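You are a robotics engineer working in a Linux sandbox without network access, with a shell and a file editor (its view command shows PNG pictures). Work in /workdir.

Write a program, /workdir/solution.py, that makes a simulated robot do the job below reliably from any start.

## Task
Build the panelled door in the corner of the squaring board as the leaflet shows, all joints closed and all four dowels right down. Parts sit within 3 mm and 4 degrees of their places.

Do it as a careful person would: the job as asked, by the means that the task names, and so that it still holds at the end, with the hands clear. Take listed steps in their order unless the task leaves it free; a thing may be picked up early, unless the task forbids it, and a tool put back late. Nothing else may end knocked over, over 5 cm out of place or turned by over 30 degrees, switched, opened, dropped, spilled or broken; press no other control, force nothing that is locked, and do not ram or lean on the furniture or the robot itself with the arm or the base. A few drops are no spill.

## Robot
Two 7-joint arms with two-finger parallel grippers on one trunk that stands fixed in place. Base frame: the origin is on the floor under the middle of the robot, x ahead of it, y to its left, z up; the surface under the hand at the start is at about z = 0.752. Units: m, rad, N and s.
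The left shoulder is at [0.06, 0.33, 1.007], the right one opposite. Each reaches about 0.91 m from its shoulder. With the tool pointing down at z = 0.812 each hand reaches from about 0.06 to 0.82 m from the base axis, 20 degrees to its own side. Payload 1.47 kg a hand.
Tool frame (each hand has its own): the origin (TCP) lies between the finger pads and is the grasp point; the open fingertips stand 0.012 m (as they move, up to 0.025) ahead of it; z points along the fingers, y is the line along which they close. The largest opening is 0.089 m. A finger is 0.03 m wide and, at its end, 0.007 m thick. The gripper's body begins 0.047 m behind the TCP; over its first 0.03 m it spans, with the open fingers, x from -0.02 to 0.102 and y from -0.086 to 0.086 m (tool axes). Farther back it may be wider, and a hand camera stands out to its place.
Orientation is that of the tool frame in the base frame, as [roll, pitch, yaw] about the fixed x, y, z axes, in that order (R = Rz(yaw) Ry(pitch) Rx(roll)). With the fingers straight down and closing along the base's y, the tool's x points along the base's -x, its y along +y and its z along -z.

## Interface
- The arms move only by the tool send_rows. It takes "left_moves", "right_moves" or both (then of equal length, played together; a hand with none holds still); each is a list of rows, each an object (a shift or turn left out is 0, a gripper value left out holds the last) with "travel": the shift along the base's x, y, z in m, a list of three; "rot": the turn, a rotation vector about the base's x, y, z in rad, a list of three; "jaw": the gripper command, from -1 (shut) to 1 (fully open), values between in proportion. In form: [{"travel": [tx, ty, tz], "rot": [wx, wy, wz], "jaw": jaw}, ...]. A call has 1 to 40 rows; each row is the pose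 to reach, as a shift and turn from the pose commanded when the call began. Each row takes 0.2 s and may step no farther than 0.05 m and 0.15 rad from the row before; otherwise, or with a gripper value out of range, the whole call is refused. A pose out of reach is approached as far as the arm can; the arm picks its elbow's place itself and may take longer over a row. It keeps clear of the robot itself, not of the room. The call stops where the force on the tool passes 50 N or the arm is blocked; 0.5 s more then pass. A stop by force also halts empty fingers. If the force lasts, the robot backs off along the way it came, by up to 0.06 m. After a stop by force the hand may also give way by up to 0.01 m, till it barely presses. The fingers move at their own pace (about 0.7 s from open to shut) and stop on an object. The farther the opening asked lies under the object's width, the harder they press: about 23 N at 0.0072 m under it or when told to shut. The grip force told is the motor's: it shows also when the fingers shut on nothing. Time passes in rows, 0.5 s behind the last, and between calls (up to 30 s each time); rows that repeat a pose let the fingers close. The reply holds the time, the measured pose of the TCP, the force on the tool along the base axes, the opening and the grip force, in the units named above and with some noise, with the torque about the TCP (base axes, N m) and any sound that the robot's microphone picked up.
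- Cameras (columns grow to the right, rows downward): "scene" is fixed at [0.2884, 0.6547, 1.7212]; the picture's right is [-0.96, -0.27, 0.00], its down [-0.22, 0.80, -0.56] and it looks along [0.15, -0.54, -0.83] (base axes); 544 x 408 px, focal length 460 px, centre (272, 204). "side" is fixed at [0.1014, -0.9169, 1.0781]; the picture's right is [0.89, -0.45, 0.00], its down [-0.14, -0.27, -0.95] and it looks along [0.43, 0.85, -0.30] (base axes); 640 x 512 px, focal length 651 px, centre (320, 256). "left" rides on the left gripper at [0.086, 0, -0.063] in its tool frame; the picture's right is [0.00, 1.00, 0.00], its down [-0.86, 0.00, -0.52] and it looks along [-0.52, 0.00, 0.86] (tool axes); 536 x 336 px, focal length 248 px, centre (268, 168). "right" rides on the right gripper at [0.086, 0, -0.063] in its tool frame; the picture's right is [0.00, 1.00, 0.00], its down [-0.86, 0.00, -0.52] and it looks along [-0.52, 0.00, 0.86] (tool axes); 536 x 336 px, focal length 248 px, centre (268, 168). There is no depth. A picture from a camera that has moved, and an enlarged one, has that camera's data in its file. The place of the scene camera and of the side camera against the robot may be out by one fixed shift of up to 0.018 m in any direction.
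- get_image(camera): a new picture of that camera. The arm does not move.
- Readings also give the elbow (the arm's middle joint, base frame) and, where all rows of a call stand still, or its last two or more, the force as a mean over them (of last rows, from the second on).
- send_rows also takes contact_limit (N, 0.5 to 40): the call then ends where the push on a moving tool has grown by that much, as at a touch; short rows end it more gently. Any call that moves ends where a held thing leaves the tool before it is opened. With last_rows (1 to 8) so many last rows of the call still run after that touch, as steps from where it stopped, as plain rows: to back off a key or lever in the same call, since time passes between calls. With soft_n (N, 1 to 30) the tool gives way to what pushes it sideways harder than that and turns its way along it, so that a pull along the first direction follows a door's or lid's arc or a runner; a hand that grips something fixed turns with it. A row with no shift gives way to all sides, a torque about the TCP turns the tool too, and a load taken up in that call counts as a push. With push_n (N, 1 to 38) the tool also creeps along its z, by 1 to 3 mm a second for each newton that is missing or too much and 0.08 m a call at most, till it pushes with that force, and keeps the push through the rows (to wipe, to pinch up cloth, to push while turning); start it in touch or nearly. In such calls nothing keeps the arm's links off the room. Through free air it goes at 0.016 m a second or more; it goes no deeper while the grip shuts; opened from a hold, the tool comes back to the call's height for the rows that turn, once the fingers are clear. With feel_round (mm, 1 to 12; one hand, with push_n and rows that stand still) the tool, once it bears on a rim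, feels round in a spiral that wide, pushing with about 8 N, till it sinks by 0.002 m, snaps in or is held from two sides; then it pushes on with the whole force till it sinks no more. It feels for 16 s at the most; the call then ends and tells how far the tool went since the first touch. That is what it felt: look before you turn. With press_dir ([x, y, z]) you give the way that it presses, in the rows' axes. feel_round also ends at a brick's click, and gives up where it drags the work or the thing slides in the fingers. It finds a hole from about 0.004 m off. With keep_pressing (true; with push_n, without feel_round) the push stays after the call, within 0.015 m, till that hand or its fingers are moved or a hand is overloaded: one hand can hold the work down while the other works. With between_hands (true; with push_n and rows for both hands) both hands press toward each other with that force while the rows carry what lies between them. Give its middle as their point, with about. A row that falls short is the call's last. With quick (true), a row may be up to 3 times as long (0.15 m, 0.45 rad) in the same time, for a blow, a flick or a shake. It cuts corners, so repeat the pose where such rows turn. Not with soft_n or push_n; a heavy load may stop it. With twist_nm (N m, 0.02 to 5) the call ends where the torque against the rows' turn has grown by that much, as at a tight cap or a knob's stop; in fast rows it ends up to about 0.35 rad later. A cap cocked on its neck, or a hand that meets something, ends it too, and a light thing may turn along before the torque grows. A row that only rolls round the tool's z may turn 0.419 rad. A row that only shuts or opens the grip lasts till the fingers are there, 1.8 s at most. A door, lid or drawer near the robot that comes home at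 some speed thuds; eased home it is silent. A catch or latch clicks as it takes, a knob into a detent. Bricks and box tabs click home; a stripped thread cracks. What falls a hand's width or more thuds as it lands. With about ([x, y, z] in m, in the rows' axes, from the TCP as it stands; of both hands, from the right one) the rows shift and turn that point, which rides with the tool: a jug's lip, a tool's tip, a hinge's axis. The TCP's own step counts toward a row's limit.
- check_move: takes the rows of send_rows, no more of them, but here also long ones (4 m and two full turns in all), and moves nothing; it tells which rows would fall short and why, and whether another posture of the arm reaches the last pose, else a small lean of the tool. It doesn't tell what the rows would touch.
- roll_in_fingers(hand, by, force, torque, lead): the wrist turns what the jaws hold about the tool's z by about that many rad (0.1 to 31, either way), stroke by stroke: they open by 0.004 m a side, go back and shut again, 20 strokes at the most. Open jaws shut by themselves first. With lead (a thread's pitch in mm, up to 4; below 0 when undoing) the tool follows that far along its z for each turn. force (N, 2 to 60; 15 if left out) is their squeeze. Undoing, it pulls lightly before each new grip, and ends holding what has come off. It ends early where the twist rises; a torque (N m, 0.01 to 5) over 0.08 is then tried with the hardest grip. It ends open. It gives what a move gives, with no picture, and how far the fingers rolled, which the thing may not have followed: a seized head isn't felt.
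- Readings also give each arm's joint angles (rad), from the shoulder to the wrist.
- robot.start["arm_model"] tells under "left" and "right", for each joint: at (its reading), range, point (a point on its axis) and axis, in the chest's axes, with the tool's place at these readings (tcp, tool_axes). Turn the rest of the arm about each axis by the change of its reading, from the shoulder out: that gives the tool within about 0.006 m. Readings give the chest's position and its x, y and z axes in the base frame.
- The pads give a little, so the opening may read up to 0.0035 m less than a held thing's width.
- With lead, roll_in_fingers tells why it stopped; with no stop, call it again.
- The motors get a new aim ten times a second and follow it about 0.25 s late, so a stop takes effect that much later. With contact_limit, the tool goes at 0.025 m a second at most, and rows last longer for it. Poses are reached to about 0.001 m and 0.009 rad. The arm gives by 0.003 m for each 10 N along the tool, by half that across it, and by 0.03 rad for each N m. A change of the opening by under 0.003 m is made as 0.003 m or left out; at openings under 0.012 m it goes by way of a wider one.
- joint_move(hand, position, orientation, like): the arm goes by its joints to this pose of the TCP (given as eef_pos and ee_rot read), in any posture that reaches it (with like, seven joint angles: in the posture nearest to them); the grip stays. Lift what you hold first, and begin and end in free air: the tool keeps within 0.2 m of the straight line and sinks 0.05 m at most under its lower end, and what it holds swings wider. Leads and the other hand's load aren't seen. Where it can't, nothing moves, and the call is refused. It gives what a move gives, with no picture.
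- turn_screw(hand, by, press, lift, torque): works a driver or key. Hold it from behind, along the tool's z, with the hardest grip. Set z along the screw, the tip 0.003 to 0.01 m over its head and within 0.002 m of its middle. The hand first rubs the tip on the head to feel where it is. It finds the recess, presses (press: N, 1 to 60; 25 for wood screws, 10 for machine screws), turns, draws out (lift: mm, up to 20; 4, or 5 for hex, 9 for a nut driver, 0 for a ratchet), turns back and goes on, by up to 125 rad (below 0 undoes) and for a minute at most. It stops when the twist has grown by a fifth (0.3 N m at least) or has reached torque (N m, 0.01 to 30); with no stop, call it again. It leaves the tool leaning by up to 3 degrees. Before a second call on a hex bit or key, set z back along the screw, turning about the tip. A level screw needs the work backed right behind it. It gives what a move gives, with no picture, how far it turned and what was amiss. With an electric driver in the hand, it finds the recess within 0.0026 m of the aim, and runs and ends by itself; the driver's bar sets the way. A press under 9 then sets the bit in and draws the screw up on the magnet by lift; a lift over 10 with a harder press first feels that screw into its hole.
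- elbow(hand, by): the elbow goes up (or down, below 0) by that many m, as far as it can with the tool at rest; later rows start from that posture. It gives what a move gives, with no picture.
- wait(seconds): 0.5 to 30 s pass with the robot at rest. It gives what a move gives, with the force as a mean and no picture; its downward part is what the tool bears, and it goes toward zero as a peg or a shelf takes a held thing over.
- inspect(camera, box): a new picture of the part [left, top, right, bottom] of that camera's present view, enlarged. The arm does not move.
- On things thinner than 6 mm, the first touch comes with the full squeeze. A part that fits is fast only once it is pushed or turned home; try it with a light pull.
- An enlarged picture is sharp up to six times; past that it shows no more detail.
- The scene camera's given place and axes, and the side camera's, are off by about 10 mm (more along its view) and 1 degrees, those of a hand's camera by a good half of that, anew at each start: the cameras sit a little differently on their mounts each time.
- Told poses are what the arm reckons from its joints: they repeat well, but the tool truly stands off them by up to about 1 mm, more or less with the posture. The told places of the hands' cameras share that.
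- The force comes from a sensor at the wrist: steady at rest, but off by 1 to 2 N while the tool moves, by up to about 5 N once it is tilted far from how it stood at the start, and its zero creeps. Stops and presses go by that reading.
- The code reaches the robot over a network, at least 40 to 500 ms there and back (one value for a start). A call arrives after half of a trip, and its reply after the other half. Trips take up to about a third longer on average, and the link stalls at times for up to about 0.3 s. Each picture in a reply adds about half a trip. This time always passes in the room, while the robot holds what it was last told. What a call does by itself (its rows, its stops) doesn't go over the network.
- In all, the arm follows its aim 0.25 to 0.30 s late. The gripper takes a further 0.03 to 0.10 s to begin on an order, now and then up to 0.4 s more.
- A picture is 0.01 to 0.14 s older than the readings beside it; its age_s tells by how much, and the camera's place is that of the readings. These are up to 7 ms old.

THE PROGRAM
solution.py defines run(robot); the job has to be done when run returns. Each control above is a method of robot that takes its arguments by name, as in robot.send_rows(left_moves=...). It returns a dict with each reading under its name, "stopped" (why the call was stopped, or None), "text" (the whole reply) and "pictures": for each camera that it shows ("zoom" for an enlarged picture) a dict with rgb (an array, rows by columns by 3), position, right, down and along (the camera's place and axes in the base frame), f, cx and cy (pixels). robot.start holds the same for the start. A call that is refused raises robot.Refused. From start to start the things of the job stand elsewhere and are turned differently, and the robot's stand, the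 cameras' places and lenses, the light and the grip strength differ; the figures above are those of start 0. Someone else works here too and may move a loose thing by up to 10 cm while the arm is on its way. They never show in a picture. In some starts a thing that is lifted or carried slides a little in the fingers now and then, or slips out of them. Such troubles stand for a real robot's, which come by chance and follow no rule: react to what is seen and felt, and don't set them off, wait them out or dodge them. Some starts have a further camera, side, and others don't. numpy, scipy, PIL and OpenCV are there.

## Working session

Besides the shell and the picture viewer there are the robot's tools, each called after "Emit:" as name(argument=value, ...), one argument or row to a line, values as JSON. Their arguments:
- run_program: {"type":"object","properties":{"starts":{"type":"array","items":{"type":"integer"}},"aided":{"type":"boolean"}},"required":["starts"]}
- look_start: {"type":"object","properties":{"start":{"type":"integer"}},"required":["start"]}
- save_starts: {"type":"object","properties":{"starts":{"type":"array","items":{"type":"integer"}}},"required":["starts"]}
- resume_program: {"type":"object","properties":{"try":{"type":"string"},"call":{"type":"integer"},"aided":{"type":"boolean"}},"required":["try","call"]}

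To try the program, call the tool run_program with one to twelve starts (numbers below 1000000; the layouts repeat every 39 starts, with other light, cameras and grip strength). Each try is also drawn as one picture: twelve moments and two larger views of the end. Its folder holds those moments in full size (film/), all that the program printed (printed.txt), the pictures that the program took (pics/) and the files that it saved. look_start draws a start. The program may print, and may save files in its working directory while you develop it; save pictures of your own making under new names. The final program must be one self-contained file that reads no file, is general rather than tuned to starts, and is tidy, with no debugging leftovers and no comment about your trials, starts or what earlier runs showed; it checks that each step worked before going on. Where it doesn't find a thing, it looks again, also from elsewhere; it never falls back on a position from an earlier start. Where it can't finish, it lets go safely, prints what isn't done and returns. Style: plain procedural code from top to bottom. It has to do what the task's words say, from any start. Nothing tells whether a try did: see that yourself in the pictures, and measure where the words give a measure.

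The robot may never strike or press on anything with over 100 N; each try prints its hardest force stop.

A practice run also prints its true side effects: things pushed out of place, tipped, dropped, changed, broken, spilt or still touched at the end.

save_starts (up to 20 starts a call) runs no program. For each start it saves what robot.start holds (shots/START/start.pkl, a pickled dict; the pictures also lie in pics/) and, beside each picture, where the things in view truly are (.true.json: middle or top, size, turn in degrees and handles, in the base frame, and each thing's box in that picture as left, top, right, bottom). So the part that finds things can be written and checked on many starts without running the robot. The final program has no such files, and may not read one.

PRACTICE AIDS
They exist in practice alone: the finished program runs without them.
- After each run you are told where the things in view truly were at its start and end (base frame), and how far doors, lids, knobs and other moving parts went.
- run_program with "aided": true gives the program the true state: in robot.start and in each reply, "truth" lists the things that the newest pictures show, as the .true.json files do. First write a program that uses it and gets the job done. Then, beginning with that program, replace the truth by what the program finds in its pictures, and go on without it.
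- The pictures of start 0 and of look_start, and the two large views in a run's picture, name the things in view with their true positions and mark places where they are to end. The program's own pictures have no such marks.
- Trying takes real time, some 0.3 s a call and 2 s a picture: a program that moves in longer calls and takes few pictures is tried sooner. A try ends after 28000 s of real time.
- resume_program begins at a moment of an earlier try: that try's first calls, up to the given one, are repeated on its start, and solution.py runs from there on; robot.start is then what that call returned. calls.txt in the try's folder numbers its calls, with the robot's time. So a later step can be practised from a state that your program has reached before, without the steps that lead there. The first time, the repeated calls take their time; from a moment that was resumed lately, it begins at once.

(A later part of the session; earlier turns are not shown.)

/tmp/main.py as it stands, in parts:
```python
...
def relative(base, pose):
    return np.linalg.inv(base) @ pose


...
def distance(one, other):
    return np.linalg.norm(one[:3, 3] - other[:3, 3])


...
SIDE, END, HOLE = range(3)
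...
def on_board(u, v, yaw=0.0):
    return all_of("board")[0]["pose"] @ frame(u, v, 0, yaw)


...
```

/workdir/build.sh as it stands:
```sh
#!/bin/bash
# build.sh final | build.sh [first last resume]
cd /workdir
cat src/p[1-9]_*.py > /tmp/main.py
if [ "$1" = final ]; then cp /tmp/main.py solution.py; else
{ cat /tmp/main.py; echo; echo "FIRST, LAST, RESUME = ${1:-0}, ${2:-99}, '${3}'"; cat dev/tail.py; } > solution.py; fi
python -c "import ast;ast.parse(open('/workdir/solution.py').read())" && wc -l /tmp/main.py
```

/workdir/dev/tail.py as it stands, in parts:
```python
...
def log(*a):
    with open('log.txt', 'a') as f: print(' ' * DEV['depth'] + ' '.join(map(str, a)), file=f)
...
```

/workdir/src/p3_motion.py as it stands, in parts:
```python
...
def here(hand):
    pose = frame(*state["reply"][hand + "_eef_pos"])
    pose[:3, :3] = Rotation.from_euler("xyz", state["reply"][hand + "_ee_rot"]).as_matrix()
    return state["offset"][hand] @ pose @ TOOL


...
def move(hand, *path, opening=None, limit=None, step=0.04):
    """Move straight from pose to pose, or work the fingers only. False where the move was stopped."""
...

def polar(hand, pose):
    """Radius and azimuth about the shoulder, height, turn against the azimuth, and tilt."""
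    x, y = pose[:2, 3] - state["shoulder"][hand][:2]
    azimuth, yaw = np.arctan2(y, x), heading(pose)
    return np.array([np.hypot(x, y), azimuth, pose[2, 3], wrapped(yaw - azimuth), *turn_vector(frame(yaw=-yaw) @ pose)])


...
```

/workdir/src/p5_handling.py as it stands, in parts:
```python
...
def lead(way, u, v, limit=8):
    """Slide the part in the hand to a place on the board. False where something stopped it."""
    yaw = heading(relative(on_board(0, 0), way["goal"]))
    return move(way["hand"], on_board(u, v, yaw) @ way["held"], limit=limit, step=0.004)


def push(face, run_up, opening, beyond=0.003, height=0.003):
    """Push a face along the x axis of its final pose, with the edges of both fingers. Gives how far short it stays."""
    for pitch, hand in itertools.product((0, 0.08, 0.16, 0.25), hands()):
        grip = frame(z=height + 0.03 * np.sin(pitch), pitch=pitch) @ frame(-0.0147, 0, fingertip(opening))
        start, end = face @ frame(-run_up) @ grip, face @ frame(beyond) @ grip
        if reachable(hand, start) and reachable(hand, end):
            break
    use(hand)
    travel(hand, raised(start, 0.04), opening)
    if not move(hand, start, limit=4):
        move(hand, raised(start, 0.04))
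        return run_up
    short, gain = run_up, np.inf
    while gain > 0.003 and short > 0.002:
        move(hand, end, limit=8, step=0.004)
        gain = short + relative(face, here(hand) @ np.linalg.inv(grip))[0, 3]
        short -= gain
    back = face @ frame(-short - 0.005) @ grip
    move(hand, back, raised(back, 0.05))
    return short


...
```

```bash
cd /workdir && python - <<'E'
p='src/p3_motion.py';s=open(p).read()
s=s.replace('''def polar(hand, pose):''','''def creep(hand, goal, limit):
    """Go slowly toward a pose, and on after each touch while that gains ground. False where it stays short."""
    left = distance(here(hand), goal)
    while not move(hand, goal, limit=limit, step=0.004):
        left, before = distance(here(hand), goal), left
        if before - left < 0.002 or left < 0.005:
            return False
    return True


def polar(hand, pose):''')
open(p,'w').write(s)
p='src/p5_handling.py';s=open(p).read()
s=s.replace('''    short, gain = run_up, np.inf
    while gain > 0.003 and short > 0.002:
        move(hand, end, limit=8, step=0.004)
        gain = short + relative(face, here(hand) @ np.linalg.inv(grip))[0, 3]
        short -= gain
''','''    creep(hand, end, 8)
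    short = -relative(face, here(hand) @ np.linalg.inv(grip))[0, 3]
''')
s=s.replace('''move(way["hand"], on_board(u, v, yaw) @ way["held"], limit=limit, step=0.004)''','''creep(way["hand"], on_board(u, v, yaw) @ way["held"], limit)''')
open(p,'w').write(s)
E
./build.sh
cat > dev/ov.sh <<'E'
#!/bin/bash
# overview of a run: ov.sh 015
for d in /workdir/runs/$1_start*; do echo "## $(basename $d): $(grep '====' $d/log.txt | awk '{for(i=1;i<=NF;i++) if($i=="call"||$i=="end") n=$(i+1); if(NR>1) printf "%d ", n-p; p=n} END{print "| real",$(NF-2),"cpu",$NF}')"; grep -E "====|!! REF|False|<find_again|thud|sound|Traceback|Error|left the|reach" $d/log.txt | awk '/====/{h=$3;next} {print "  s" h, $0}' | sed 's/  */ /g; s/ j3,5,7 [-0-9. ]* t / t /' | cut -c1-${2:-150} | head -${3:-12}; head -3 $d/printed.txt; done
E
chmod +x dev/ov.sh; dev/ov.sh 014
```

```text
1224 /tmp/main.py
## 014_start0: 59 38 78 36 31 36 36 43 42 37 37 69 79 | real 1439 cpu 60
 s11 confirm False stile (695.6 248.6 740.0 -0.2) moved 2.8 [0.25 0. 0. ] 0.15 truth-est(51.2 53.6 0.0 0 tilt 0)
 s11 <find_again ('(746.7 301.7 740.0 -0.0)', 'truth-est(0.3 0.3 0.0 0 tilt 0)')
 s11 <take False
 s12 #565 l 2 L B(176.1 269.8 96.1 119.9) F [-0.3, 0.8, -0.1] w 0.002 0.1 t 856.4 stopped in row 2 (left hand): the held thing left the tool; the comm
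 s12 #584 l 1 L B(32.7 264.9 114.0 149.9) F [-0.5, -0.1, -1.1] w 0.002 0.0 t 884.3 stopped in row 1 (left hand): the held thing left the tool; the com
## 014_start1: 59 38 42 48 28 36 36 43 42 37 37 58 102 | real 1658 cpu 68
 s12 #566 l 2 L B(180.4 268.2 113.2 150.0) F [-1.0, 0.3, -0.8] w 0.0016 0.0 t 1032.7 stopped in row 2 (left hand): the held thing left the tool; the c
 s12 confirm False holder (617.0 364.9 740.0 2.3) moved 3.3 [1. 0.5 nan] 0.73 truth-est(-3.0 0.2 0.0 -90 tilt 0)
 s12 <find_again ('(614.2 364.2 740.0 2.1)', 'truth-est(-0.1 0.8 0.0 -90 tilt 0)')
 s12 #587 l 2 L B(29.4 17.4 113.9 150.1) F [-0.6, 0.0, -0.2] w 0.0016 0.1 t 1065.7 stopped in row 2 (left hand): the held thing left the tool; the com
```

Emit:
run_program(
  starts=[2,3,4,5,6,7,8,9],
  aided=true,
)

```text
start 2: the program ran to its end; ended at 892 s after 576 calls; force stops 0; side effects: none; picture: runs/015_start2/film.png
truly, at the start (base frame, m): door stile middle [0.55, 0.22, 0.75], turned 0.0 degrees; end rail middle [0.79, 0.335, 0.75], turned 133.0 degrees; short muntin middle [0.601, -0.257, 0.75], turned -93.0 degrees; raised panel middle [0.523, -0.238, 0.75], turned -100.0 degrees; raised panel middle [0.394, -0.334, 0.75], turned 83.0 degrees; door stile middle [0.54, 0.293, 0.75], turned -6.0 degrees; end rail middle [0.462, 0.407, 0.75], turned 81.0 degrees; short muntin middle [0.588, -0.381, 0.75], turned -92.0 degrees; raised panel middle [0.525, -0.385, 0.75], turned -91.0 degrees; raised panel middle [0.486, -0.506, 0.75], turned 84.0 degrees; lock rail middle [0.683, -0.457, 0.75], turned 168.0 degrees; walnut dowel middle [0.63, 0.426, 0.771], turned -89.0 degrees; walnut dowel middle [0.674, 0.427, 0.771], turned -89.0 degrees; walnut dowel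 middle [0.631, 0.382, 0.771], turned -89.0 degrees; walnut dowel middle [0.675, 0.383, 0.771], turned -89.0 degrees; peg holder middle [0.653, 0.405, 0.752], turned -89.0 degrees
truly, at the end (base frame, m): door stile middle [0.676, 0.0, 0.762], turned -90.0 degrees; end rail middle [0.595, -0.124, 0.762], turned 90.0 degrees; short muntin middle [0.596, 0.063, 0.762], turned -90.0 degrees; raised panel middle [0.633, 0.063, 0.762], turned -90.0 degrees; raised panel middle [0.634, -0.062, 0.762], turned 90.0 degrees; door stile middle [0.515, 0.001, 0.762], turned 90.0 degrees; end rail middle [0.595, 0.125, 0.762], turned -90.0 degrees; short muntin middle [0.596, -0.062, 0.762], turned 90.0 degrees; raised panel middle [0.557, 0.062, 0.762], turned 90.0 degrees; raised panel middle [0.557, -0.062, 0.762], turned -90.0 degrees; lock rail middle [0.595, 0.001, 0.762], turned 90.0 degrees; walnut dowel middle [0.52, 0.126, 0.777], turned -120.0 degrees; walnut dowel middle [0.672, 0.125, 0.777], turned -120.0 degrees; walnut dowel middle [0.519, -0.124, 0.777], turned -120.0 degrees; walnut dowel middle [0.671, -0.125, 0.777], turned -120.0 degrees; peg holder middle [0.652, 0.405, 0.752], turned -89.0 degrees

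start 3: the program ran to its end; ended at 883 s after 603 calls; force stops 0; side effects: none; picture: runs/015_start3/film.png
truly, at the start (base frame, m): door stile middle [0.598, 0.122, 0.75], turned -2.0 degrees; end rail middle [0.487, 0.367, 0.75], turned 33.0 degrees; short muntin middle [0.656, -0.327, 0.75], turned -86.0 degrees; raised panel middle [0.565, -0.34, 0.75], turned -90.0 degrees; raised panel middle [0.478, -0.332, 0.75], turned 105.0 degrees; door stile middle [0.6, 0.192, 0.75], turned 0.0 degrees; end rail middle [0.657, 0.398, 0.75], turned 89.0 degrees; short muntin middle [0.691, -0.55, 0.75], turned 73.0 degrees; raised panel middle [0.597, -0.445, 0.75], turned -173.0 degrees; raised panel middle [0.461, -0.488, 0.75], turned -82.0 degrees; lock rail middle [0.737, -0.381, 0.75], turned -162.0 degrees; walnut dowel middle [0.748, 0.32, 0.771], turned -96.0 degrees; walnut dowel middle [0.792, 0.316, 0.771], turned -96.0 degrees; walnut dowel middle [0.743, 0.276, 0.771], turned -96.0 degrees; walnut dowel middle [0.787, 0.272, 0.771], turned -96.0 degrees
truly, at the end (base frame, m): door stile middle [0.726, -0.1, 0.762], turned -90.0 degrees; end rail middle [0.645, -0.225, 0.762], turned 90.0 degrees; short muntin middle [0.645, -0.037, 0.762], turned 90.0 degrees; raised panel middle [0.683, -0.163, 0.762], turned 90.0 degrees; raised panel middle [0.683, -0.037, 0.762], turned -90.0 degrees; door stile middle [0.564, -0.1, 0.762], turned 90.0 degrees; end rail middle [0.645, 0.025, 0.762], turned -90.0 degrees; short muntin middle [0.646, -0.162, 0.762], turned -90.0 degrees; raised panel middle [0.608, -0.037, 0.762], turned -90.0 degrees; raised panel middle [0.608, -0.162, 0.762], turned 89.0 degrees; lock rail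 middle [0.645, -0.1, 0.762], turned -90.0 degrees; walnut dowel middle [0.57, 0.025, 0.777], turned -120.0 degrees; walnut dowel middle [0.721, 0.025, 0.777], turned -120.0 degrees; walnut dowel middle [0.569, -0.225, 0.777], turned -151.0 degrees; walnut dowel middle [0.72, -0.225, 0.777], turned -120.0 degrees

start 4: the program ran to its end; ended at 863 s after 576 calls; force stops 0; side effects: none; picture: runs/015_start4/film.png
truly, at the start (base frame, m): door stile middle [0.533, 0.218, 0.75], turned 5.0 degrees; end rail middle [0.504, 0.393, 0.75], turned -85.0 degrees; short muntin middle [0.703, -0.231, 0.75], turned -78.0 degrees; raised panel middle [0.525, -0.241, 0.75], turned -102.0 degrees; raised panel middle [0.414, -0.216, 0.75], turned -132.0 degrees; door stile middle [0.587, 0.302, 0.75], turned 0.0 degrees; end rail middle [0.637, 0.515, 0.75], turned -87.0 degrees; short muntin middle [0.637, -0.402, 0.75], turned -59.0 degrees; raised panel middle [0.524, -0.385, 0.75], turned -102.0 degrees; raised panel middle [0.418, -0.337, 0.75], turned -89.0 degrees; lock rail middle [0.789, -0.366, 0.75], turned 163.0 degrees; walnut dowel middle [0.732, 0.446, 0.771], turned -111.0 degrees; walnut dowel middle [0.773, 0.43, 0.771], turned -111.0 degrees; walnut dowel middle [0.716, 0.405, 0.771], turned -111.0 degrees; walnut dowel middle [0.757, 0.389, 0.771], turned -111.0 degrees; peg holder middle [0.745, 0.418, 0.752], turned -111.0 degrees
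truly, at the end (base frame, m): door stile middle [0.676, 0.0, 0.762], turned -90.0 degrees; end rail middle [0.595, 0.125, 0.762], turned -90.0 degrees; short muntin middle [0.596, 0.063, 0.762], turned 90.0 degrees; raised panel middle [0.634, -0.062, 0.762], turned -90.0 degrees; raised panel middle [0.634, 0.063, 0.762], turned -90.0 degrees; door stile middle [0.514, -0.001, 0.762], turned 90.0 degrees; end rail middle [0.595, -0.125, 0.762], turned 90.0 degrees; short muntin middle [0.596, -0.062, 0.762], turned 90.0 degrees; raised panel middle [0.558, -0.062, 0.762], turned -91.0 degrees; raised panel middle [0.558, 0.063, 0.762], turned 90.0 degrees; lock rail middle [0.595, 0.0, 0.762], turned 90.0 degrees; walnut dowel middle [0.519, 0.124, 0.777], turned -150.0 degrees; walnut dowel middle [0.672, 0.125, 0.777], turned -150.0 degrees; walnut dowel middle [0.52, -0.125, 0.777], turned 180.0 degrees; walnut dowel middle [0.671, -0.125, 0.777], turned 180.0 degrees

start 5: the program ran to its end; ended at 943 s after 598 calls; force stops 0; side effects: none; picture: runs/015_start5/film.png
truly, at the start (base frame, m): door stile middle [0.481, 0.175, 0.75], turned 0.0 degrees; end rail middle [0.449, 0.325, 0.75], turned -101.0 degrees; short muntin middle [0.575, -0.555, 0.75], turned -171.0 degrees; raised panel middle [0.518, -0.297, 0.75], turned 123.0 degrees; raised panel middle [0.375, -0.272, 0.75], turned -93.0 degrees; door stile middle [0.526, 0.25, 0.75], turned 1.0 degrees; end rail middle [0.439, 0.491, 0.75], turned -78.0 degrees; short muntin middle [0.603, -0.415, 0.75], turned -86.0 degrees; raised panel middle [0.458, -0.43, 0.75], turned -85.0 degrees; raised panel middle [0.351, -0.406, 0.75], turned -92.0 degrees; lock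 rail middle [0.694, -0.293, 0.75], turned 112.0 degrees; walnut dowel middle [0.622, 0.361, 0.771], turned -77.0 degrees; walnut dowel middle [0.665, 0.371, 0.771], turned -77.0 degrees; walnut dowel middle [0.633, 0.318, 0.771], turned -77.0 degrees; walnut dowel middle [0.676, 0.328, 0.771], turned -77.0 degrees; peg holder middle [0.649, 0.344, 0.752], turned -77.0 degrees
truly, at the end (base frame, m): door stile middle [0.626, -0.05, 0.762], turned -90.0 degrees; end rail middle [0.545, 0.075, 0.762], turned -90.0 degrees; short muntin middle [0.546, -0.112, 0.762], turned -90.0 degrees; raised panel middle [0.584, -0.112, 0.762], turned -90.0 degrees; raised panel middle [0.583, 0.012, 0.762], turned -90.0 degrees; door stile middle [0.465, -0.049, 0.762], turned 90.0 degrees; end rail middle [0.545, -0.174, 0.762], turned 90.0 degrees; short muntin middle [0.545, 0.013, 0.762], turned 90.0 degrees; raised panel middle [0.508, -0.112, 0.762], turned 90.0 degrees; raised panel middle [0.508, 0.012, 0.762], turned 90.0 degrees; lock rail middle [0.545, -0.049, 0.762], turned 90.0 degrees; walnut dowel middle [0.47, 0.076, 0.777], turned -120.0 degrees; walnut dowel middle [0.622, 0.075, 0.777], turned -120.0 degrees; walnut dowel middle [0.47, -0.174, 0.777], turned -150.0 degrees; walnut dowel middle [0.621, -0.175, 0.777], turned -120.0 degrees; peg holder middle [0.647, 0.344, 0.752], turned -77.0 degrees

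start 6: the program ran to its end; ended at 1016 s after 585 calls; force stops 0; side effects: none; picture: runs/015_start6/film.png
truly, at the start (base frame, m): door stile middle [0.497, 0.071, 0.75], turned 0.0 degrees; end rail middle [0.426, 0.198, 0.75], turned -90.0 degrees; short muntin middle [0.619, -0.394, 0.75], turned 92.0 degrees; raised panel middle [0.428, -0.404, 0.75], turned -90.0 degrees; raised panel middle [0.344, -0.365, 0.75], turned 104.0 degrees; door stile middle [0.503, 0.135, 0.75], turned 3.0 degrees; end rail middle [0.546, 0.323, 0.75], turned -84.0 degrees; short muntin middle [0.703, -0.342, 0.75], turned 90.0 degrees; raised panel middle [0.5, -0.543, 0.75], turned -87.0 degrees; raised panel middle [0.367, -0.551, 0.75], turned -107.0 degrees; lock rail middle [0.781, -0.458, 0.75], turned 173.0 degrees; walnut dowel middle [0.573, 0.249, 0.771], turned -96.0 degrees; walnut dowel middle [0.617, 0.245, 0.771], turned -96.0 degrees; walnut dowel middle [0.568, 0.206, 0.771], turned -96.0 degrees; walnut dowel middle [0.612, 0.201, 0.771], turned -96.0 degrees; peg holder middle [0.592, 0.225, 0.752], turned -96.0 degrees
truly, at the end (base frame, m): door stile middle [0.626, -0.15, 0.762], turned -90.0 degrees; end rail middle [0.545, -0.025, 0.762], turned -90.0 degrees; short muntin middle [0.547, -0.087, 0.762], turned -90.0 degrees; raised panel middle [0.584, -0.212, 0.762], turned 90.0 degrees; raised panel middle [0.584, -0.087, 0.762], turned -90.0 degrees; door stile middle [0.465, -0.15, 0.762], turned 90.0 degrees; end rail middle [0.545, -0.275, 0.762], turned 90.0 degrees; short muntin middle [0.547, -0.212, 0.762], turned -90.0 degrees; raised panel middle [0.508, -0.087, 0.762], turned 90.0 degrees; raised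 panel middle [0.509, -0.212, 0.762], turned 90.0 degrees; lock rail middle [0.545, -0.15, 0.762], turned -90.0 degrees; walnut dowel middle [0.47, -0.025, 0.777], turned -120.0 degrees; walnut dowel middle [0.622, -0.025, 0.777], turned -120.0 degrees; walnut dowel middle [0.47, -0.275, 0.777], turned -120.0 degrees; walnut dowel middle [0.621, -0.274, 0.777], turned -120.0 degrees

start 7: the program ran to its end; ended at 1052 s after 597 calls; force stops 0; side effects: none; picture: runs/015_start7/film.png
truly, at the start (base frame, m): door stile middle [0.594, 0.216, 0.75], turned -4.0 degrees; end rail middle [0.535, 0.364, 0.75], turned -90.0 degrees; short muntin middle [0.708, -0.249, 0.75], turned -108.0 degrees; raised panel middle [0.552, -0.221, 0.75], turned -89.0 degrees; raised panel middle [0.464, -0.229, 0.75], turned -77.0 degrees; door stile middle [0.579, 0.298, 0.75], turned -2.0 degrees; end rail middle [0.532, 0.506, 0.75], turned 37.0 degrees; short muntin middle [0.576, -0.501, 0.75], turned 9.0 degrees; raised panel middle [0.605, -0.354, 0.75], turned -87.0 degrees; raised panel middle [0.467, -0.366, 0.75], turned -96.0 degrees; lock rail middle [0.869, -0.324, 0.75], turned 104.0 degrees; walnut dowel middle [0.74, 0.441, 0.771], turned -81.0 degrees; walnut dowel middle [0.783, 0.448, 0.771], turned -81.0 degrees; walnut dowel middle [0.747, 0.398, 0.771], turned -81.0 degrees; walnut dowel middle [0.79, 0.405, 0.771], turned -81.0 degrees; peg holder middle [0.765, 0.423, 0.752], turned -81.0 degrees
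truly, at the end (base frame, m): door stile middle [0.726, 0.0, 0.762], turned -90.0 degrees; end rail middle [0.645, 0.125, 0.762], turned -90.0 degrees; short muntin middle [0.646, 0.063, 0.762], turned -90.0 degrees; raised panel middle [0.684, 0.063, 0.762], turned -90.0 degrees; raised panel middle [0.684, -0.062, 0.762], turned -90.0 degrees; door stile middle [0.564, 0.0, 0.762], turned 90.0 degrees; end rail middle [0.645, -0.125, 0.762], turned 90.0 degrees; short muntin middle [0.646, -0.062, 0.762], turned 90.0 degrees; raised panel middle [0.608, 0.063, 0.762], turned 90.0 degrees; raised panel middle [0.608, -0.062, 0.762], turned -90.0 degrees; lock rail middle [0.645, 0.0, 0.762], turned 90.0 degrees; walnut dowel middle [0.57, 0.125, 0.777], turned -121.0 degrees; walnut dowel middle [0.721, 0.124, 0.777], turned -120.0 degrees; walnut dowel middle [0.568, -0.124, 0.777], turned -118.0 degrees; walnut dowel middle [0.721, -0.125, 0.777], turned -115.0 degrees

start 8: the program ran to its end; ended at 931 s after 595 calls; force stops 0; side effects: none; picture: runs/015_start8/film.png
truly, at the start (base frame, m): door stile middle [0.565, 0.115, 0.75], turned -2.0 degrees; end rail middle [0.523, 0.28, 0.75], turned -88.0 degrees; short muntin middle [0.648, -0.349, 0.75], turned -87.0 degrees; raised panel middle [0.575, -0.344, 0.75], turned -93.0 degrees; raised panel middle [0.461, -0.375, 0.75], turned 100.0 degrees; door stile middle [0.571, 0.202, 0.75], turned 2.0 degrees; end rail middle [0.549, 0.419, 0.75], turned -47.0 degrees; short muntin middle [0.799, -0.4, 0.75], turned 0.0 degrees; raised panel middle [0.569, -0.463, 0.75], turned -94.0 degrees; raised panel middle [0.534, -0.574, 0.75], turned 174.0 degrees; lock rail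 middle [0.703, -0.368, 0.75], turned -1.0 degrees; walnut dowel middle [0.67, 0.332, 0.771], turned -84.0 degrees; walnut dowel middle [0.714, 0.337, 0.771], turned -84.0 degrees; walnut dowel middle [0.675, 0.289, 0.771], turned -84.0 degrees; walnut dowel middle [0.719, 0.293, 0.771], turned -84.0 degrees; peg holder middle [0.695, 0.313, 0.752], turned -84.0 degrees
truly, at the end (base frame, m): door stile middle [0.726, -0.1, 0.762], turned -90.0 degrees; end rail middle [0.645, 0.025, 0.762], turned -90.0 degrees; short muntin middle [0.646, -0.037, 0.762], turned 90.0 degrees; raised panel middle [0.683, -0.037, 0.762], turned -90.0 degrees; raised panel middle [0.684, -0.162, 0.762], turned -90.0 degrees; door stile middle [0.564, -0.099, 0.762], turned 90.0 degrees; end rail middle [0.645, -0.224, 0.762], turned 90.0 degrees; short muntin middle [0.645, -0.162, 0.762], turned 90.0 degrees; raised panel middle [0.607, -0.037, 0.762], turned 90.0 degrees; raised panel middle [0.607, -0.162, 0.762], turned -90.0 degrees; lock rail middle [0.645, -0.099, 0.762], turned 90.0 degrees; walnut dowel middle [0.57, 0.026, 0.777], turned -120.0 degrees; walnut dowel middle [0.721, 0.025, 0.777], turned -120.0 degrees; walnut dowel middle [0.569, -0.224, 0.777], turned -150.0 degrees; walnut dowel middle [0.721, -0.225, 0.777], turned -120.0 degrees

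start 9: the program ran to its end; ended at 987 s after 606 calls; force stops 0; side effects: none; picture: runs/015_start9/film.png
truly, at the start (base frame, m): door stile middle [0.467, 0.256, 0.75], turned 9.0 degrees; end rail middle [0.43, 0.353, 0.75], turned -80.0 degrees; short muntin middle [0.741, -0.397, 0.75], turned 162.0 degrees; raised panel middle [0.524, -0.239, 0.75], turned -94.0 degrees; raised panel middle [0.416, -0.258, 0.75], turned 74.0 degrees; door stile middle [0.717, 0.343, 0.75], turned -94.0 degrees; end rail middle [0.417, 0.476, 0.75], turned 108.0 degrees; short muntin middle [0.562, -0.409, 0.75], turned -81.0 degrees; raised panel middle [0.476, -0.406, 0.75], turned 88.0 degrees; raised panel middle [0.461, -0.52, 0.75], turned 5.0 degrees; lock rail middle [0.656, -0.241, 0.75], turned -33.0 degrees; walnut dowel middle [0.57, 0.452, 0.771], turned -83.0 degrees; walnut dowel middle [0.613, 0.457, 0.771], turned -83.0 degrees; walnut dowel middle [0.575, 0.408, 0.771], turned -83.0 degrees; walnut dowel middle [0.619, 0.414, 0.771], turned -83.0 degrees; peg holder middle [0.594, 0.433, 0.752], turned -83.0 degrees
truly, at the end (base frame, m): door stile middle [0.626, 0.0, 0.762], turned -90.0 degrees; end rail middle [0.546, 0.125, 0.762], turned -90.0 degrees; short muntin middle [0.545, -0.062, 0.762], turned -90.0 degrees; raised panel middle [0.584, -0.062, 0.762], turned -90.0 degrees; raised panel middle [0.583, 0.062, 0.762], turned 90.0 degrees; door stile middle [0.465, 0.0, 0.762], turned 90.0 degrees; end rail middle [0.545, -0.124, 0.762], turned 90.0 degrees; short muntin middle [0.545, 0.063, 0.762], turned 90.0 degrees; raised panel middle [0.508, 0.062, 0.762], turned -90.0 degrees; raised panel middle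 [0.507, -0.062, 0.762], turned 89.0 degrees; lock rail middle [0.545, 0.001, 0.762], turned -90.0 degrees; walnut dowel middle [0.47, 0.125, 0.777], turned -120.0 degrees; walnut dowel middle [0.621, 0.126, 0.777], turned -120.0 degrees; walnut dowel middle [0.47, -0.125, 0.777], turned -150.0 degrees; walnut dowel middle [0.621, -0.124, 0.777], turned -120.0 degrees; peg holder middle [0.593, 0.433, 0.752], turned -83.0 degrees
```

```bash
cd /workdir; cp /tmp/main.py dev/v015.py; dev/ov.sh 015 130 10 | sed 's/stopped in row/STOP/'; grep -h "truly\|side eff" runs/015_start2/*.txt | head -3; ls runs/015_start2
```

```text
## 015_start2: 60 37 42 36 31 36 36 42 42 37 38 59 78 | real 1324 cpu 63
 s12 #537 l 2 L B(32.2 265.5 113.7 149.9) F [0.4, -0.7, -0.6] w 0.002 0.1 t 835.2 STOP 2 (left hand): the held thing lef
## 015_start3: 59 38 42 40 28 47 36 43 43 37 36 53 99 | real 1295 cpu 61
 s5 confirm False panel (476.4 -336.0 740.0 103.6) moved 4.0 [0.36 0.11 nan] 0.28 truth-est(-10.6 24.6 0.0 7 tilt 0)
 s5 <find_again ('(455.0 -351.5 740.0 111.1)', 'truth-est(-0.5 0.2 0.0 -0 tilt 0)')
 s5 <take False
 s12 #525 l 2 L B(182.0 263.0 112.9 119.9) F [0.2, -1.0, -0.4] w 0.002 0.0 t 767.4 STOP 2 (left hand): the held thing le
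 s12 #562 r 1 L B(30.5 271.6 112.7 -164.7) F [-0.2, 0.7, -0.2] w 0.002 0.1 t 821.7 STOP 1 (right hand): the held thing l
 s12 #582 l 2 L B(177.7 19.5 114.3 150.0) F [0.5, 0.0, 0.3] w 0.002 0.1 t 853.8 STOP 2 (left hand): the held thing left 
 s12 #600 l 1 L B(28.5 17.2 115.7 149.8) F [0.3, -0.4, -0.4] w 0.002 0.0 t 876.5 STOP 1 (left hand): the held thing left
## 015_start4: 60 37 41 37 31 36 36 43 43 37 36 59 78 | real 1256 cpu 58
 s12 #519 l 2 L B(177.1 270.3 114.9 134.8) F [-0.2, 0.4, -0.2] w 0.0021 0.2 t 783.0 STOP 2 (left hand): the held thing l
 s12 #537 l 1 L B(32.4 264.4 113.7 135.0) F [0.0, -0.8, 0.2] w 0.0021 0.0 t 808.6 STOP 1 (left hand): the held thing lef
 s12 #573 l 1 L B(30.1 18.3 112.5 165.1) F [0.0, 0.1, -0.5] w 0.0021 0.1 t 857.3 STOP 1 (left hand): the held thing left
## 015_start5: 60 37 41 57 31 36 36 43 45 37 37 52 84 | real 1375 cpu 63
 s3 confirm False end rail (437.5 489.8 740.0 11.7) moved 2.1 [0.02 0. 0. ] 0.01 truth-est(-39.2 -73.4 0.0 20 tilt 0)
 s3 <find_again ('(412.3 411.0 740.0 31.9)', 'truth-est(0.9 -1.7 0.0 0 tilt 0)')
 s3 <take False
 s12 confirm False holder (649.1 345.8 740.0 12.6) moved 1.5 [1. 0.5 nan] 0.73 truth-est(-1.5 -1.5 0.0 -91 tilt 0)
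 s12 <find_again ('(646.8 345.2 740.0 12.5)', 'truth-est(0.9 -1.5 0.0 -91 tilt 0)')
 s12 #595 l 2 L B(25.6 20.5 113.9 149.7) F [0.2, -0.1, -0.6] w 0.0019 0.0 t 938.1 STOP 2 (left hand): the held thing lef
## 015_start6: 61 39 41 40 29 37 36 43 54 36 37 52 77 | real 1505 cpu 64
 s8 confirm False muntin (704.8 -344.5 740.0 91.9) moved 2.8 [0.25 0.12 nan] 0.22 truth-est(-54.6 27.6 0.0 -1 tilt 0)
 s8 <find_again ('(679.4 -399.4 740.0 91.1)', 'truth-est(-0.6 0.5 0.0 -0 tilt 0)')
 s8 <take False
 s12 #526 r 1 L B(181.8 271.3 114.7 -164.9) F [0.1, 0.4, 0.2] w 0.0021 0.0 t 914.9 STOP 1 (right hand): the held thing l
 s12 #544 r 1 L B(34.2 272.6 113.0 -165.1) F [0.0, 0.7, 0.0] w 0.0021 0.1 t 948.0 STOP 1 (right hand): the held thing le
 s12 #564 l 2 L B(177.4 19.9 114.6 149.9) F [0.1, 0.4, -0.6] w 0.0021 0.1 t 981.2 STOP 2 (left hand): the held thing lef
 s12 #582 l 2 L B(24.6 20.1 113.9 149.7) F [0.0, 0.2, -0.6] w 0.0021 0.1 t 1010.2 STOP 2 (left hand): the held thing lef
## 015_start7: 60 37 41 36 32 36 54 42 44 37 36 58 82 | real 1401 cpu 60
 s6 #253 r 15 L (386.1 -212.0 792.4 98.6) F [-0.8, -0.6, -1.2] w 0.0488 0.1 t 468.1 STOP 6 (right hand): the held thing 
 s6 confirm False panel (386.9 -218.4 740.0 102.8) moved 6.5 [0.24 0.2 nan] 0.23 truth-est(-8.4 -24.9 0.0 177 tilt 0)
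 s6 confirm False panel (386.1 -214.0 740.0 100.7) moved 2.0 [0.24 0.2 nan] 0.23 truth-est(-11.9 -25.1 0.0 179 tilt 0)
 s6 <find_again ('(412.3 -221.6 740.0 99.4)', 'truth-est(0.5 -0.8 0.0 -179 tilt 0)')
 s12 #554 l 1 L B(36.6 263.9 111.0 150.0) F [0.4, 2.0, 0.7] w 0.002 0.1 t 978.5 STOP 1 (left hand): the held thing left 
 s12 confirm False holder (767.3 424.5 740.0 9.1) moved 3.1 [1. 0.52 nan] 0.73 truth-est(-3.5 -0.9 0.0 -90 tilt 0)
 s12 <find_again ('(764.3 425.4 740.0 9.1)', 'truth-est(-0.7 -2.3 0.0 -90 tilt 0)')
 s12 #594 l 1 L B(28.8 17.8 115.7 150.3) F [0.1, 1.7, 0.4] w 0.002 0.0 t 1045.9 STOP 1 (left hand): the held thing left 
## 015_start8: 59 38 41 40 28 37 37 43 43 37 38 52 99 | real 1382 cpu 63
 s12 #554 r 1 L B(29.3 271.3 114.9 -165.3) F [0.2, -1.0, -1.0] w 0.002 0.0 t 868.8 STOP 1 (right hand): the held thing l
## 015_start9: 60 38 41 50 31 36 36 43 43 36 55 55 80 | real 1369 cpu 64
 s3 #159 l 23 L (417.5 476.3 798.5 18.4) F [-0.4, -0.1, 0.1] w 0.0317 0.1 t 280.9 STOP 1 (left hand): the held thing lef
 s10 #426 r 19 L B(241.3 274.6 43.8 -100.1) F [-0.4, -0.4, -0.3] w 0.0486 0.0 t 694.0 STOP 17 (right hand): the held thi
 s10 confirm False panel B(244.0 273.3 0.0 -99.4) moved 3.1 [0.17 0.2 nan] 0.18 truth-est(-89.2 17.6 -12.0 -18 tilt 0)
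 s10 confirm False panel B(243.8 275.0 0.0 -98.7) moved 2.6 [0.28 0.23 nan] 0.26 truth-est(-87.4 19.0 -12.0 -18 tilt 0)
 s10 <find_again ('(369.4 -212.4 740.0 62.5)', 'truth-est(-0.3 -0.8 0.0 0 tilt 0)')
 s12 confirm False holder (598.0 432.9 740.0 96.3) moved 3.2 [0.52 1. nan] 0.73 truth-est(0.6 3.9 0.0 180 tilt 0)
 s12 <find_again ('(594.8 432.4 740.0 96.3)', 'truth-est(0.7 0.7 0.0 180 tilt 0)')
 s12 #566 l 1 L B(29.3 267.3 114.1 150.0) F [-0.3, 0.4, 0.3] w 0.0016 0.2 t 926.1 STOP 1 (left hand): the held thing lef
 s12 #603 l 2 L B(25.4 19.8 114.4 150.3) F [0.4, 0.5, 0.3] w 0.0016 0.0 t 982.3 STOP 2 (left hand): the held thing left 
calls.txt
film
film.png
log.txt
pics
printed.txt
shots.pkl
solution.py
state0.pkl
state1.pkl
state10.pkl
state11.pkl
state12.pkl
state2.pkl
state3.pkl
state4.pkl
state5.pkl
state6.pkl
state7.pkl
state8.pkl
state9.pkl
```

```bash
cd /workdir && f() { sed 's/ F \[/ [/; s/ j3,5,7 [-0-9. ]* t / t /; s/stopped in row \([0-9]*\) ([a-z]* hand): the force on the tool changed.*/STOP\1/' | cut -c1-200; }; grep -B5 -A22 "^ #253 " runs/015_start7/log.txt | f; echo; grep -B5 -A10 "^ #159 " runs/015_start9/log.txt | f; echo;  grep -B5 -A14 "^ #426 " runs/015_start9/log.txt | f; for s in 2 3 4 5 6 7 8 9; do echo $s $(grep -A8 '>carry' runs/015_start$s/log.txt | grep confirm | sed 's/.*moved \([0-9.]*\).*/\1/'); done
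```

```text
 #250 r 1 L5 (462.6 -229.5 764.5 103.1) [-0.7, -0.9, -1.0] w 0.0721 0.1 t 464.0 
 #251 r 1 L (462.6 -229.6 764.8 103.1) [-0.5, -0.8, -0.5] w 0.058 22.2 t 465.3 
<take True
>carry 
 #252 r 1 L (462.4 -229.6 789.1 103.1) [-0.6, -0.7, -1.2] w 0.058 22.4 t 466.3 
 #253 r 15 L (386.1 -212.0 792.4 98.6) [-0.8, -0.6, -1.2] w 0.0488 0.1 t 468.1 stopped in row 6 (right hand): the held thing left the tool; the commanded pose is now the measured one stopped in row 6 
 #254 r 1 L (386.4 -212.2 792.2 98.6) [-0.6, -0.8, -0.9] w 0.068 0.0 t 469.4 
 #255 r 2 L (386.0 -212.2 843.0 98.6) [-0.5, -0.4, -0.8] w 0.068 0.1 t 470.6 
 #256 r 2 L (385.3 -212.3 891.5 98.6) [-0.6, -0.7, -1.1] w 0.0888 0.1 t 471.9 
 #258 picture right
 confirm False panel (386.9 -218.4 740.0 102.8) moved 6.5 [0.24 0.2   nan] 0.23 truth-est(-8.4 -24.9 0.0 177 tilt 0)
 >find_again ('right', 'panel', '(386.1 -211.9 740.0 98.6)')
  #259 r J (375.7 -212.2 945.7 -0.1) [-0.6, -1.7, -1.5] w 0.0888 0.0 t 477.3 
  #260 r 2 L (375.9 -212.3 945.9 0.0) [-0.5, -1.7, -1.6] w 0.0888 0.0 t 478.6 
  #262 picture right
  confirm False panel (386.1 -214.0 740.0 100.7) moved 2.0 [0.24 0.2   nan] 0.23 truth-est(-11.9 -25.1 0.0 179 tilt 0)
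 <find_again ('(412.3 -221.6 740.0 99.4)', 'truth-est(0.5 -0.8 0.0 -179 tilt 0)')
>take right panel cost 0.3 shift 0 z 24.4 ypr [0. 0. 0.] open 72 from (412.3 -221.6 740.0 99.4) to B(235.0 207.5 0.0 -90.0)
 #263 r J (412.2 -221.2 864.5 99.6) [-0.6, -0.4, -0.9] w 0.0888 0.1 t 485.1 
 #264 r 2 L (412.1 -221.3 864.5 99.5) [-0.6, -0.5, -0.9] w 0.0888 0.0 t 486.4 
 #266 picture right
 confirm True panel (412.6 -222.0 740.0 99.6) moved 0.5 [0.93 0.91  nan] 0.93 truth-est(0.9 -0.5 0.0 -180 tilt 0)
 #267 r 2 L (412.6 -222.2 799.1 99.5) [-0.8, -0.8, -1.1] w 0.0721 0.1 t 489.6 
 #268 r 1 L5 (412.8 -222.2 764.2 99.5) [-0.7, -0.6, -0.6] w 0.0721 0.1 t 491.9 
 #269 r 1 L (412.5 -222.3 764.0 99.5) [-0.7, -0.7, -0.5] w 0.058 22.6 t 493.1 
<take True
>carry 
 #270 r 1 L (412.7 -222.4 789.1 99.5) [-0.7, -0.9, -1.7] w 0.058 22.2 t 494.2 

 #156 l 1 L5 (417.7 476.0 766.7 18.4) [0.1, -0.2, 0.3] w 0.0544 0.0 t 277.6 
 #157 l 1 L (417.4 475.9 766.8 18.4) [-0.2, -0.1, 0.3] w 0.04 17.6 t 278.8 
<take True
>carry 
 #158 l 1 L (417.5 476.3 791.9 18.5) [0.1, 0.0, -0.1] w 0.0403 0.0 t 279.7 
 #159 l 23 L (417.5 476.3 798.5 18.4) [-0.4, -0.1, 0.1] w 0.0317 0.1 t 280.9 stopped in row 1 (left hand): the held thing left the tool; the commanded pose is now the measured one stopped in row 1 (le
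 #160 l 1 L (417.4 476.3 798.2 18.4) [-0.1, 0.0, 0.0] w 0.0506 0.1 t 282.0 
 #161 l 2 L (417.4 476.3 848.7 18.4) [0.1, 0.2, 0.1] w 0.0506 0.0 t 283.2 
 #162 l 2 L (417.3 475.9 898.6 18.4) [-0.4, 0.0, 0.3] w 0.0883 0.0 t 284.3 
 #164 picture left
 confirm True end rail (417.4 475.0 740.0 -156.8) moved 1.3 [1. 1. 1.] 0.99 truth-est(0.4 -0.1 0.0 -0 tilt 0)
>take left end rail cost 0.1 shift 0 z 27.1 ypr [180.   0.   0.] open 54 from (417.4 475.0 740.0 -156.8) to B(150.0 260.0 0.0 0.0)
 #165 l 2 L (417.9 475.0 866.8 23.2) [-0.1, 0.0, 0.3] w 0.0883 0.2 t 287.0 
 #167 picture left
 confirm True end rail (417.8 475.1 740.0 -156.9) moved 0.4 [1. 1. 1.] 0.97 truth-est(0.8 -0.2 0.0 -0 tilt 0)
 #168 l 2 L (418.3 475.3 802.6 23.2) [0.2, 0.2, 0.3] w 0.0544 0.1 t 289.7 

 #423 r 1 L5 (460.0 -519.1 764.5 4.6) [-0.3, -0.3, -0.5] w 0.072 0.0 t 687.6 
 #424 r 1 L (459.8 -519.2 764.5 4.6) [-0.4, -0.4, 0.1] w 0.0579 17.1 t 689.0 
<take True
>carry 
 #425 r 1 L (459.8 -518.8 789.0 4.6) [-0.4, -0.2, -0.7] w 0.0579 17.1 t 689.9 
 #426 r 19 L B(241.3 274.6 43.8 -100.1) [-0.4, -0.4, -0.3] w 0.0486 0.0 t 694.0 stopped in row 17 (right hand): the held thing left the tool; the commanded pose is now the measured one stopped in row 
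 #427 r 1 L B(241.3 274.6 43.9 -100.2) [-0.4, -0.3, -0.3] w 0.0678 0.0 t 695.2 
 #428 r 2 L B(241.6 274.0 93.8 -100.2) [-0.2, -0.4, -0.4] w 0.0678 0.1 t 696.4 
 #429 r 2 L B(241.4 274.1 143.8 -100.1) [-0.3, -0.2, -0.5] w 0.089 0.1 t 697.5 
 #431 picture right
 confirm False panel B(244.0 273.3 0.0 -99.4) moved 3.1 [0.17 0.2   nan] 0.18 truth-est(-89.2 17.6 -12.0 -18 tilt 0)
 >find_again ('right', 'panel', 'B(241.3 274.8 0.0 -100.1)')
  #432 r J B(251.5 275.0 206.2 179.9) [0.2, -0.3, 0.1] w 0.089 0.0 t 702.4 
  #433 r 2 L B(251.4 275.0 206.2 -180.0) [0.3, -0.3, 0.0] w 0.089 0.1 t 703.6 
  #435 picture right
  confirm False panel B(243.8 275.0 0.0 -98.7) moved 2.6 [0.28 0.23  nan] 0.26 truth-est(-87.4 19.0 -12.0 -18 tilt 0)
 <find_again ('(369.4 -212.4 740.0 62.5)', 'truth-est(-0.3 -0.8 0.0 0 tilt 0)')
>take right panel cost 0.1 shift 0 z 24.4 ypr [0. 0. 0.] open 72 from (369.4 -212.4 740.0 62.5) to B(235.0 207.5 0.0 -90.0)
 #436 r J (369.6 -212.5 863.9 62.6) [-0.2, -0.3, -0.1] w 0.089 0.0 t 711.0 
 #437 r 2 L (369.8 -212.4 864.2 62.6) [-0.1, -0.2, -0.1] w 0.089 0.0 t 712.2 
2 0.7 0.3 1.0 1.4 0.6 0.4 0.6 0.9 0.7 0.4 1.2
3 0.4 0.3 0.5 0.5 1.2 0.8 0.9 1.0 1.1 1.2 1.1
4 1.0 0.8 0.6 0.5 0.7 0.5 0.3 1.3 1.2 0.6 1.3
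5 1.4 0.7 1.7 0.8 0.6 0.4 1.3 0.7 0.9 0.9 1.1
6 0.9 0.1 1.7 1.0 0.9 1.4 1.7 0.9 1.7 0.9 1.0
7 0.7 0.5 0.8 0.7 0.4 6.5 0.4 0.4 0.6 1.1 0.3 2.1
8 1.2 1.1 0.6 0.4 0.3 1.0 0.7 0.8 0.4 0.4 2.0
9 0.5 0.8 1.3 0.6 1.0 0.4 0.2 1.2 0.4 1.0 3.1 0.6 0.4
```

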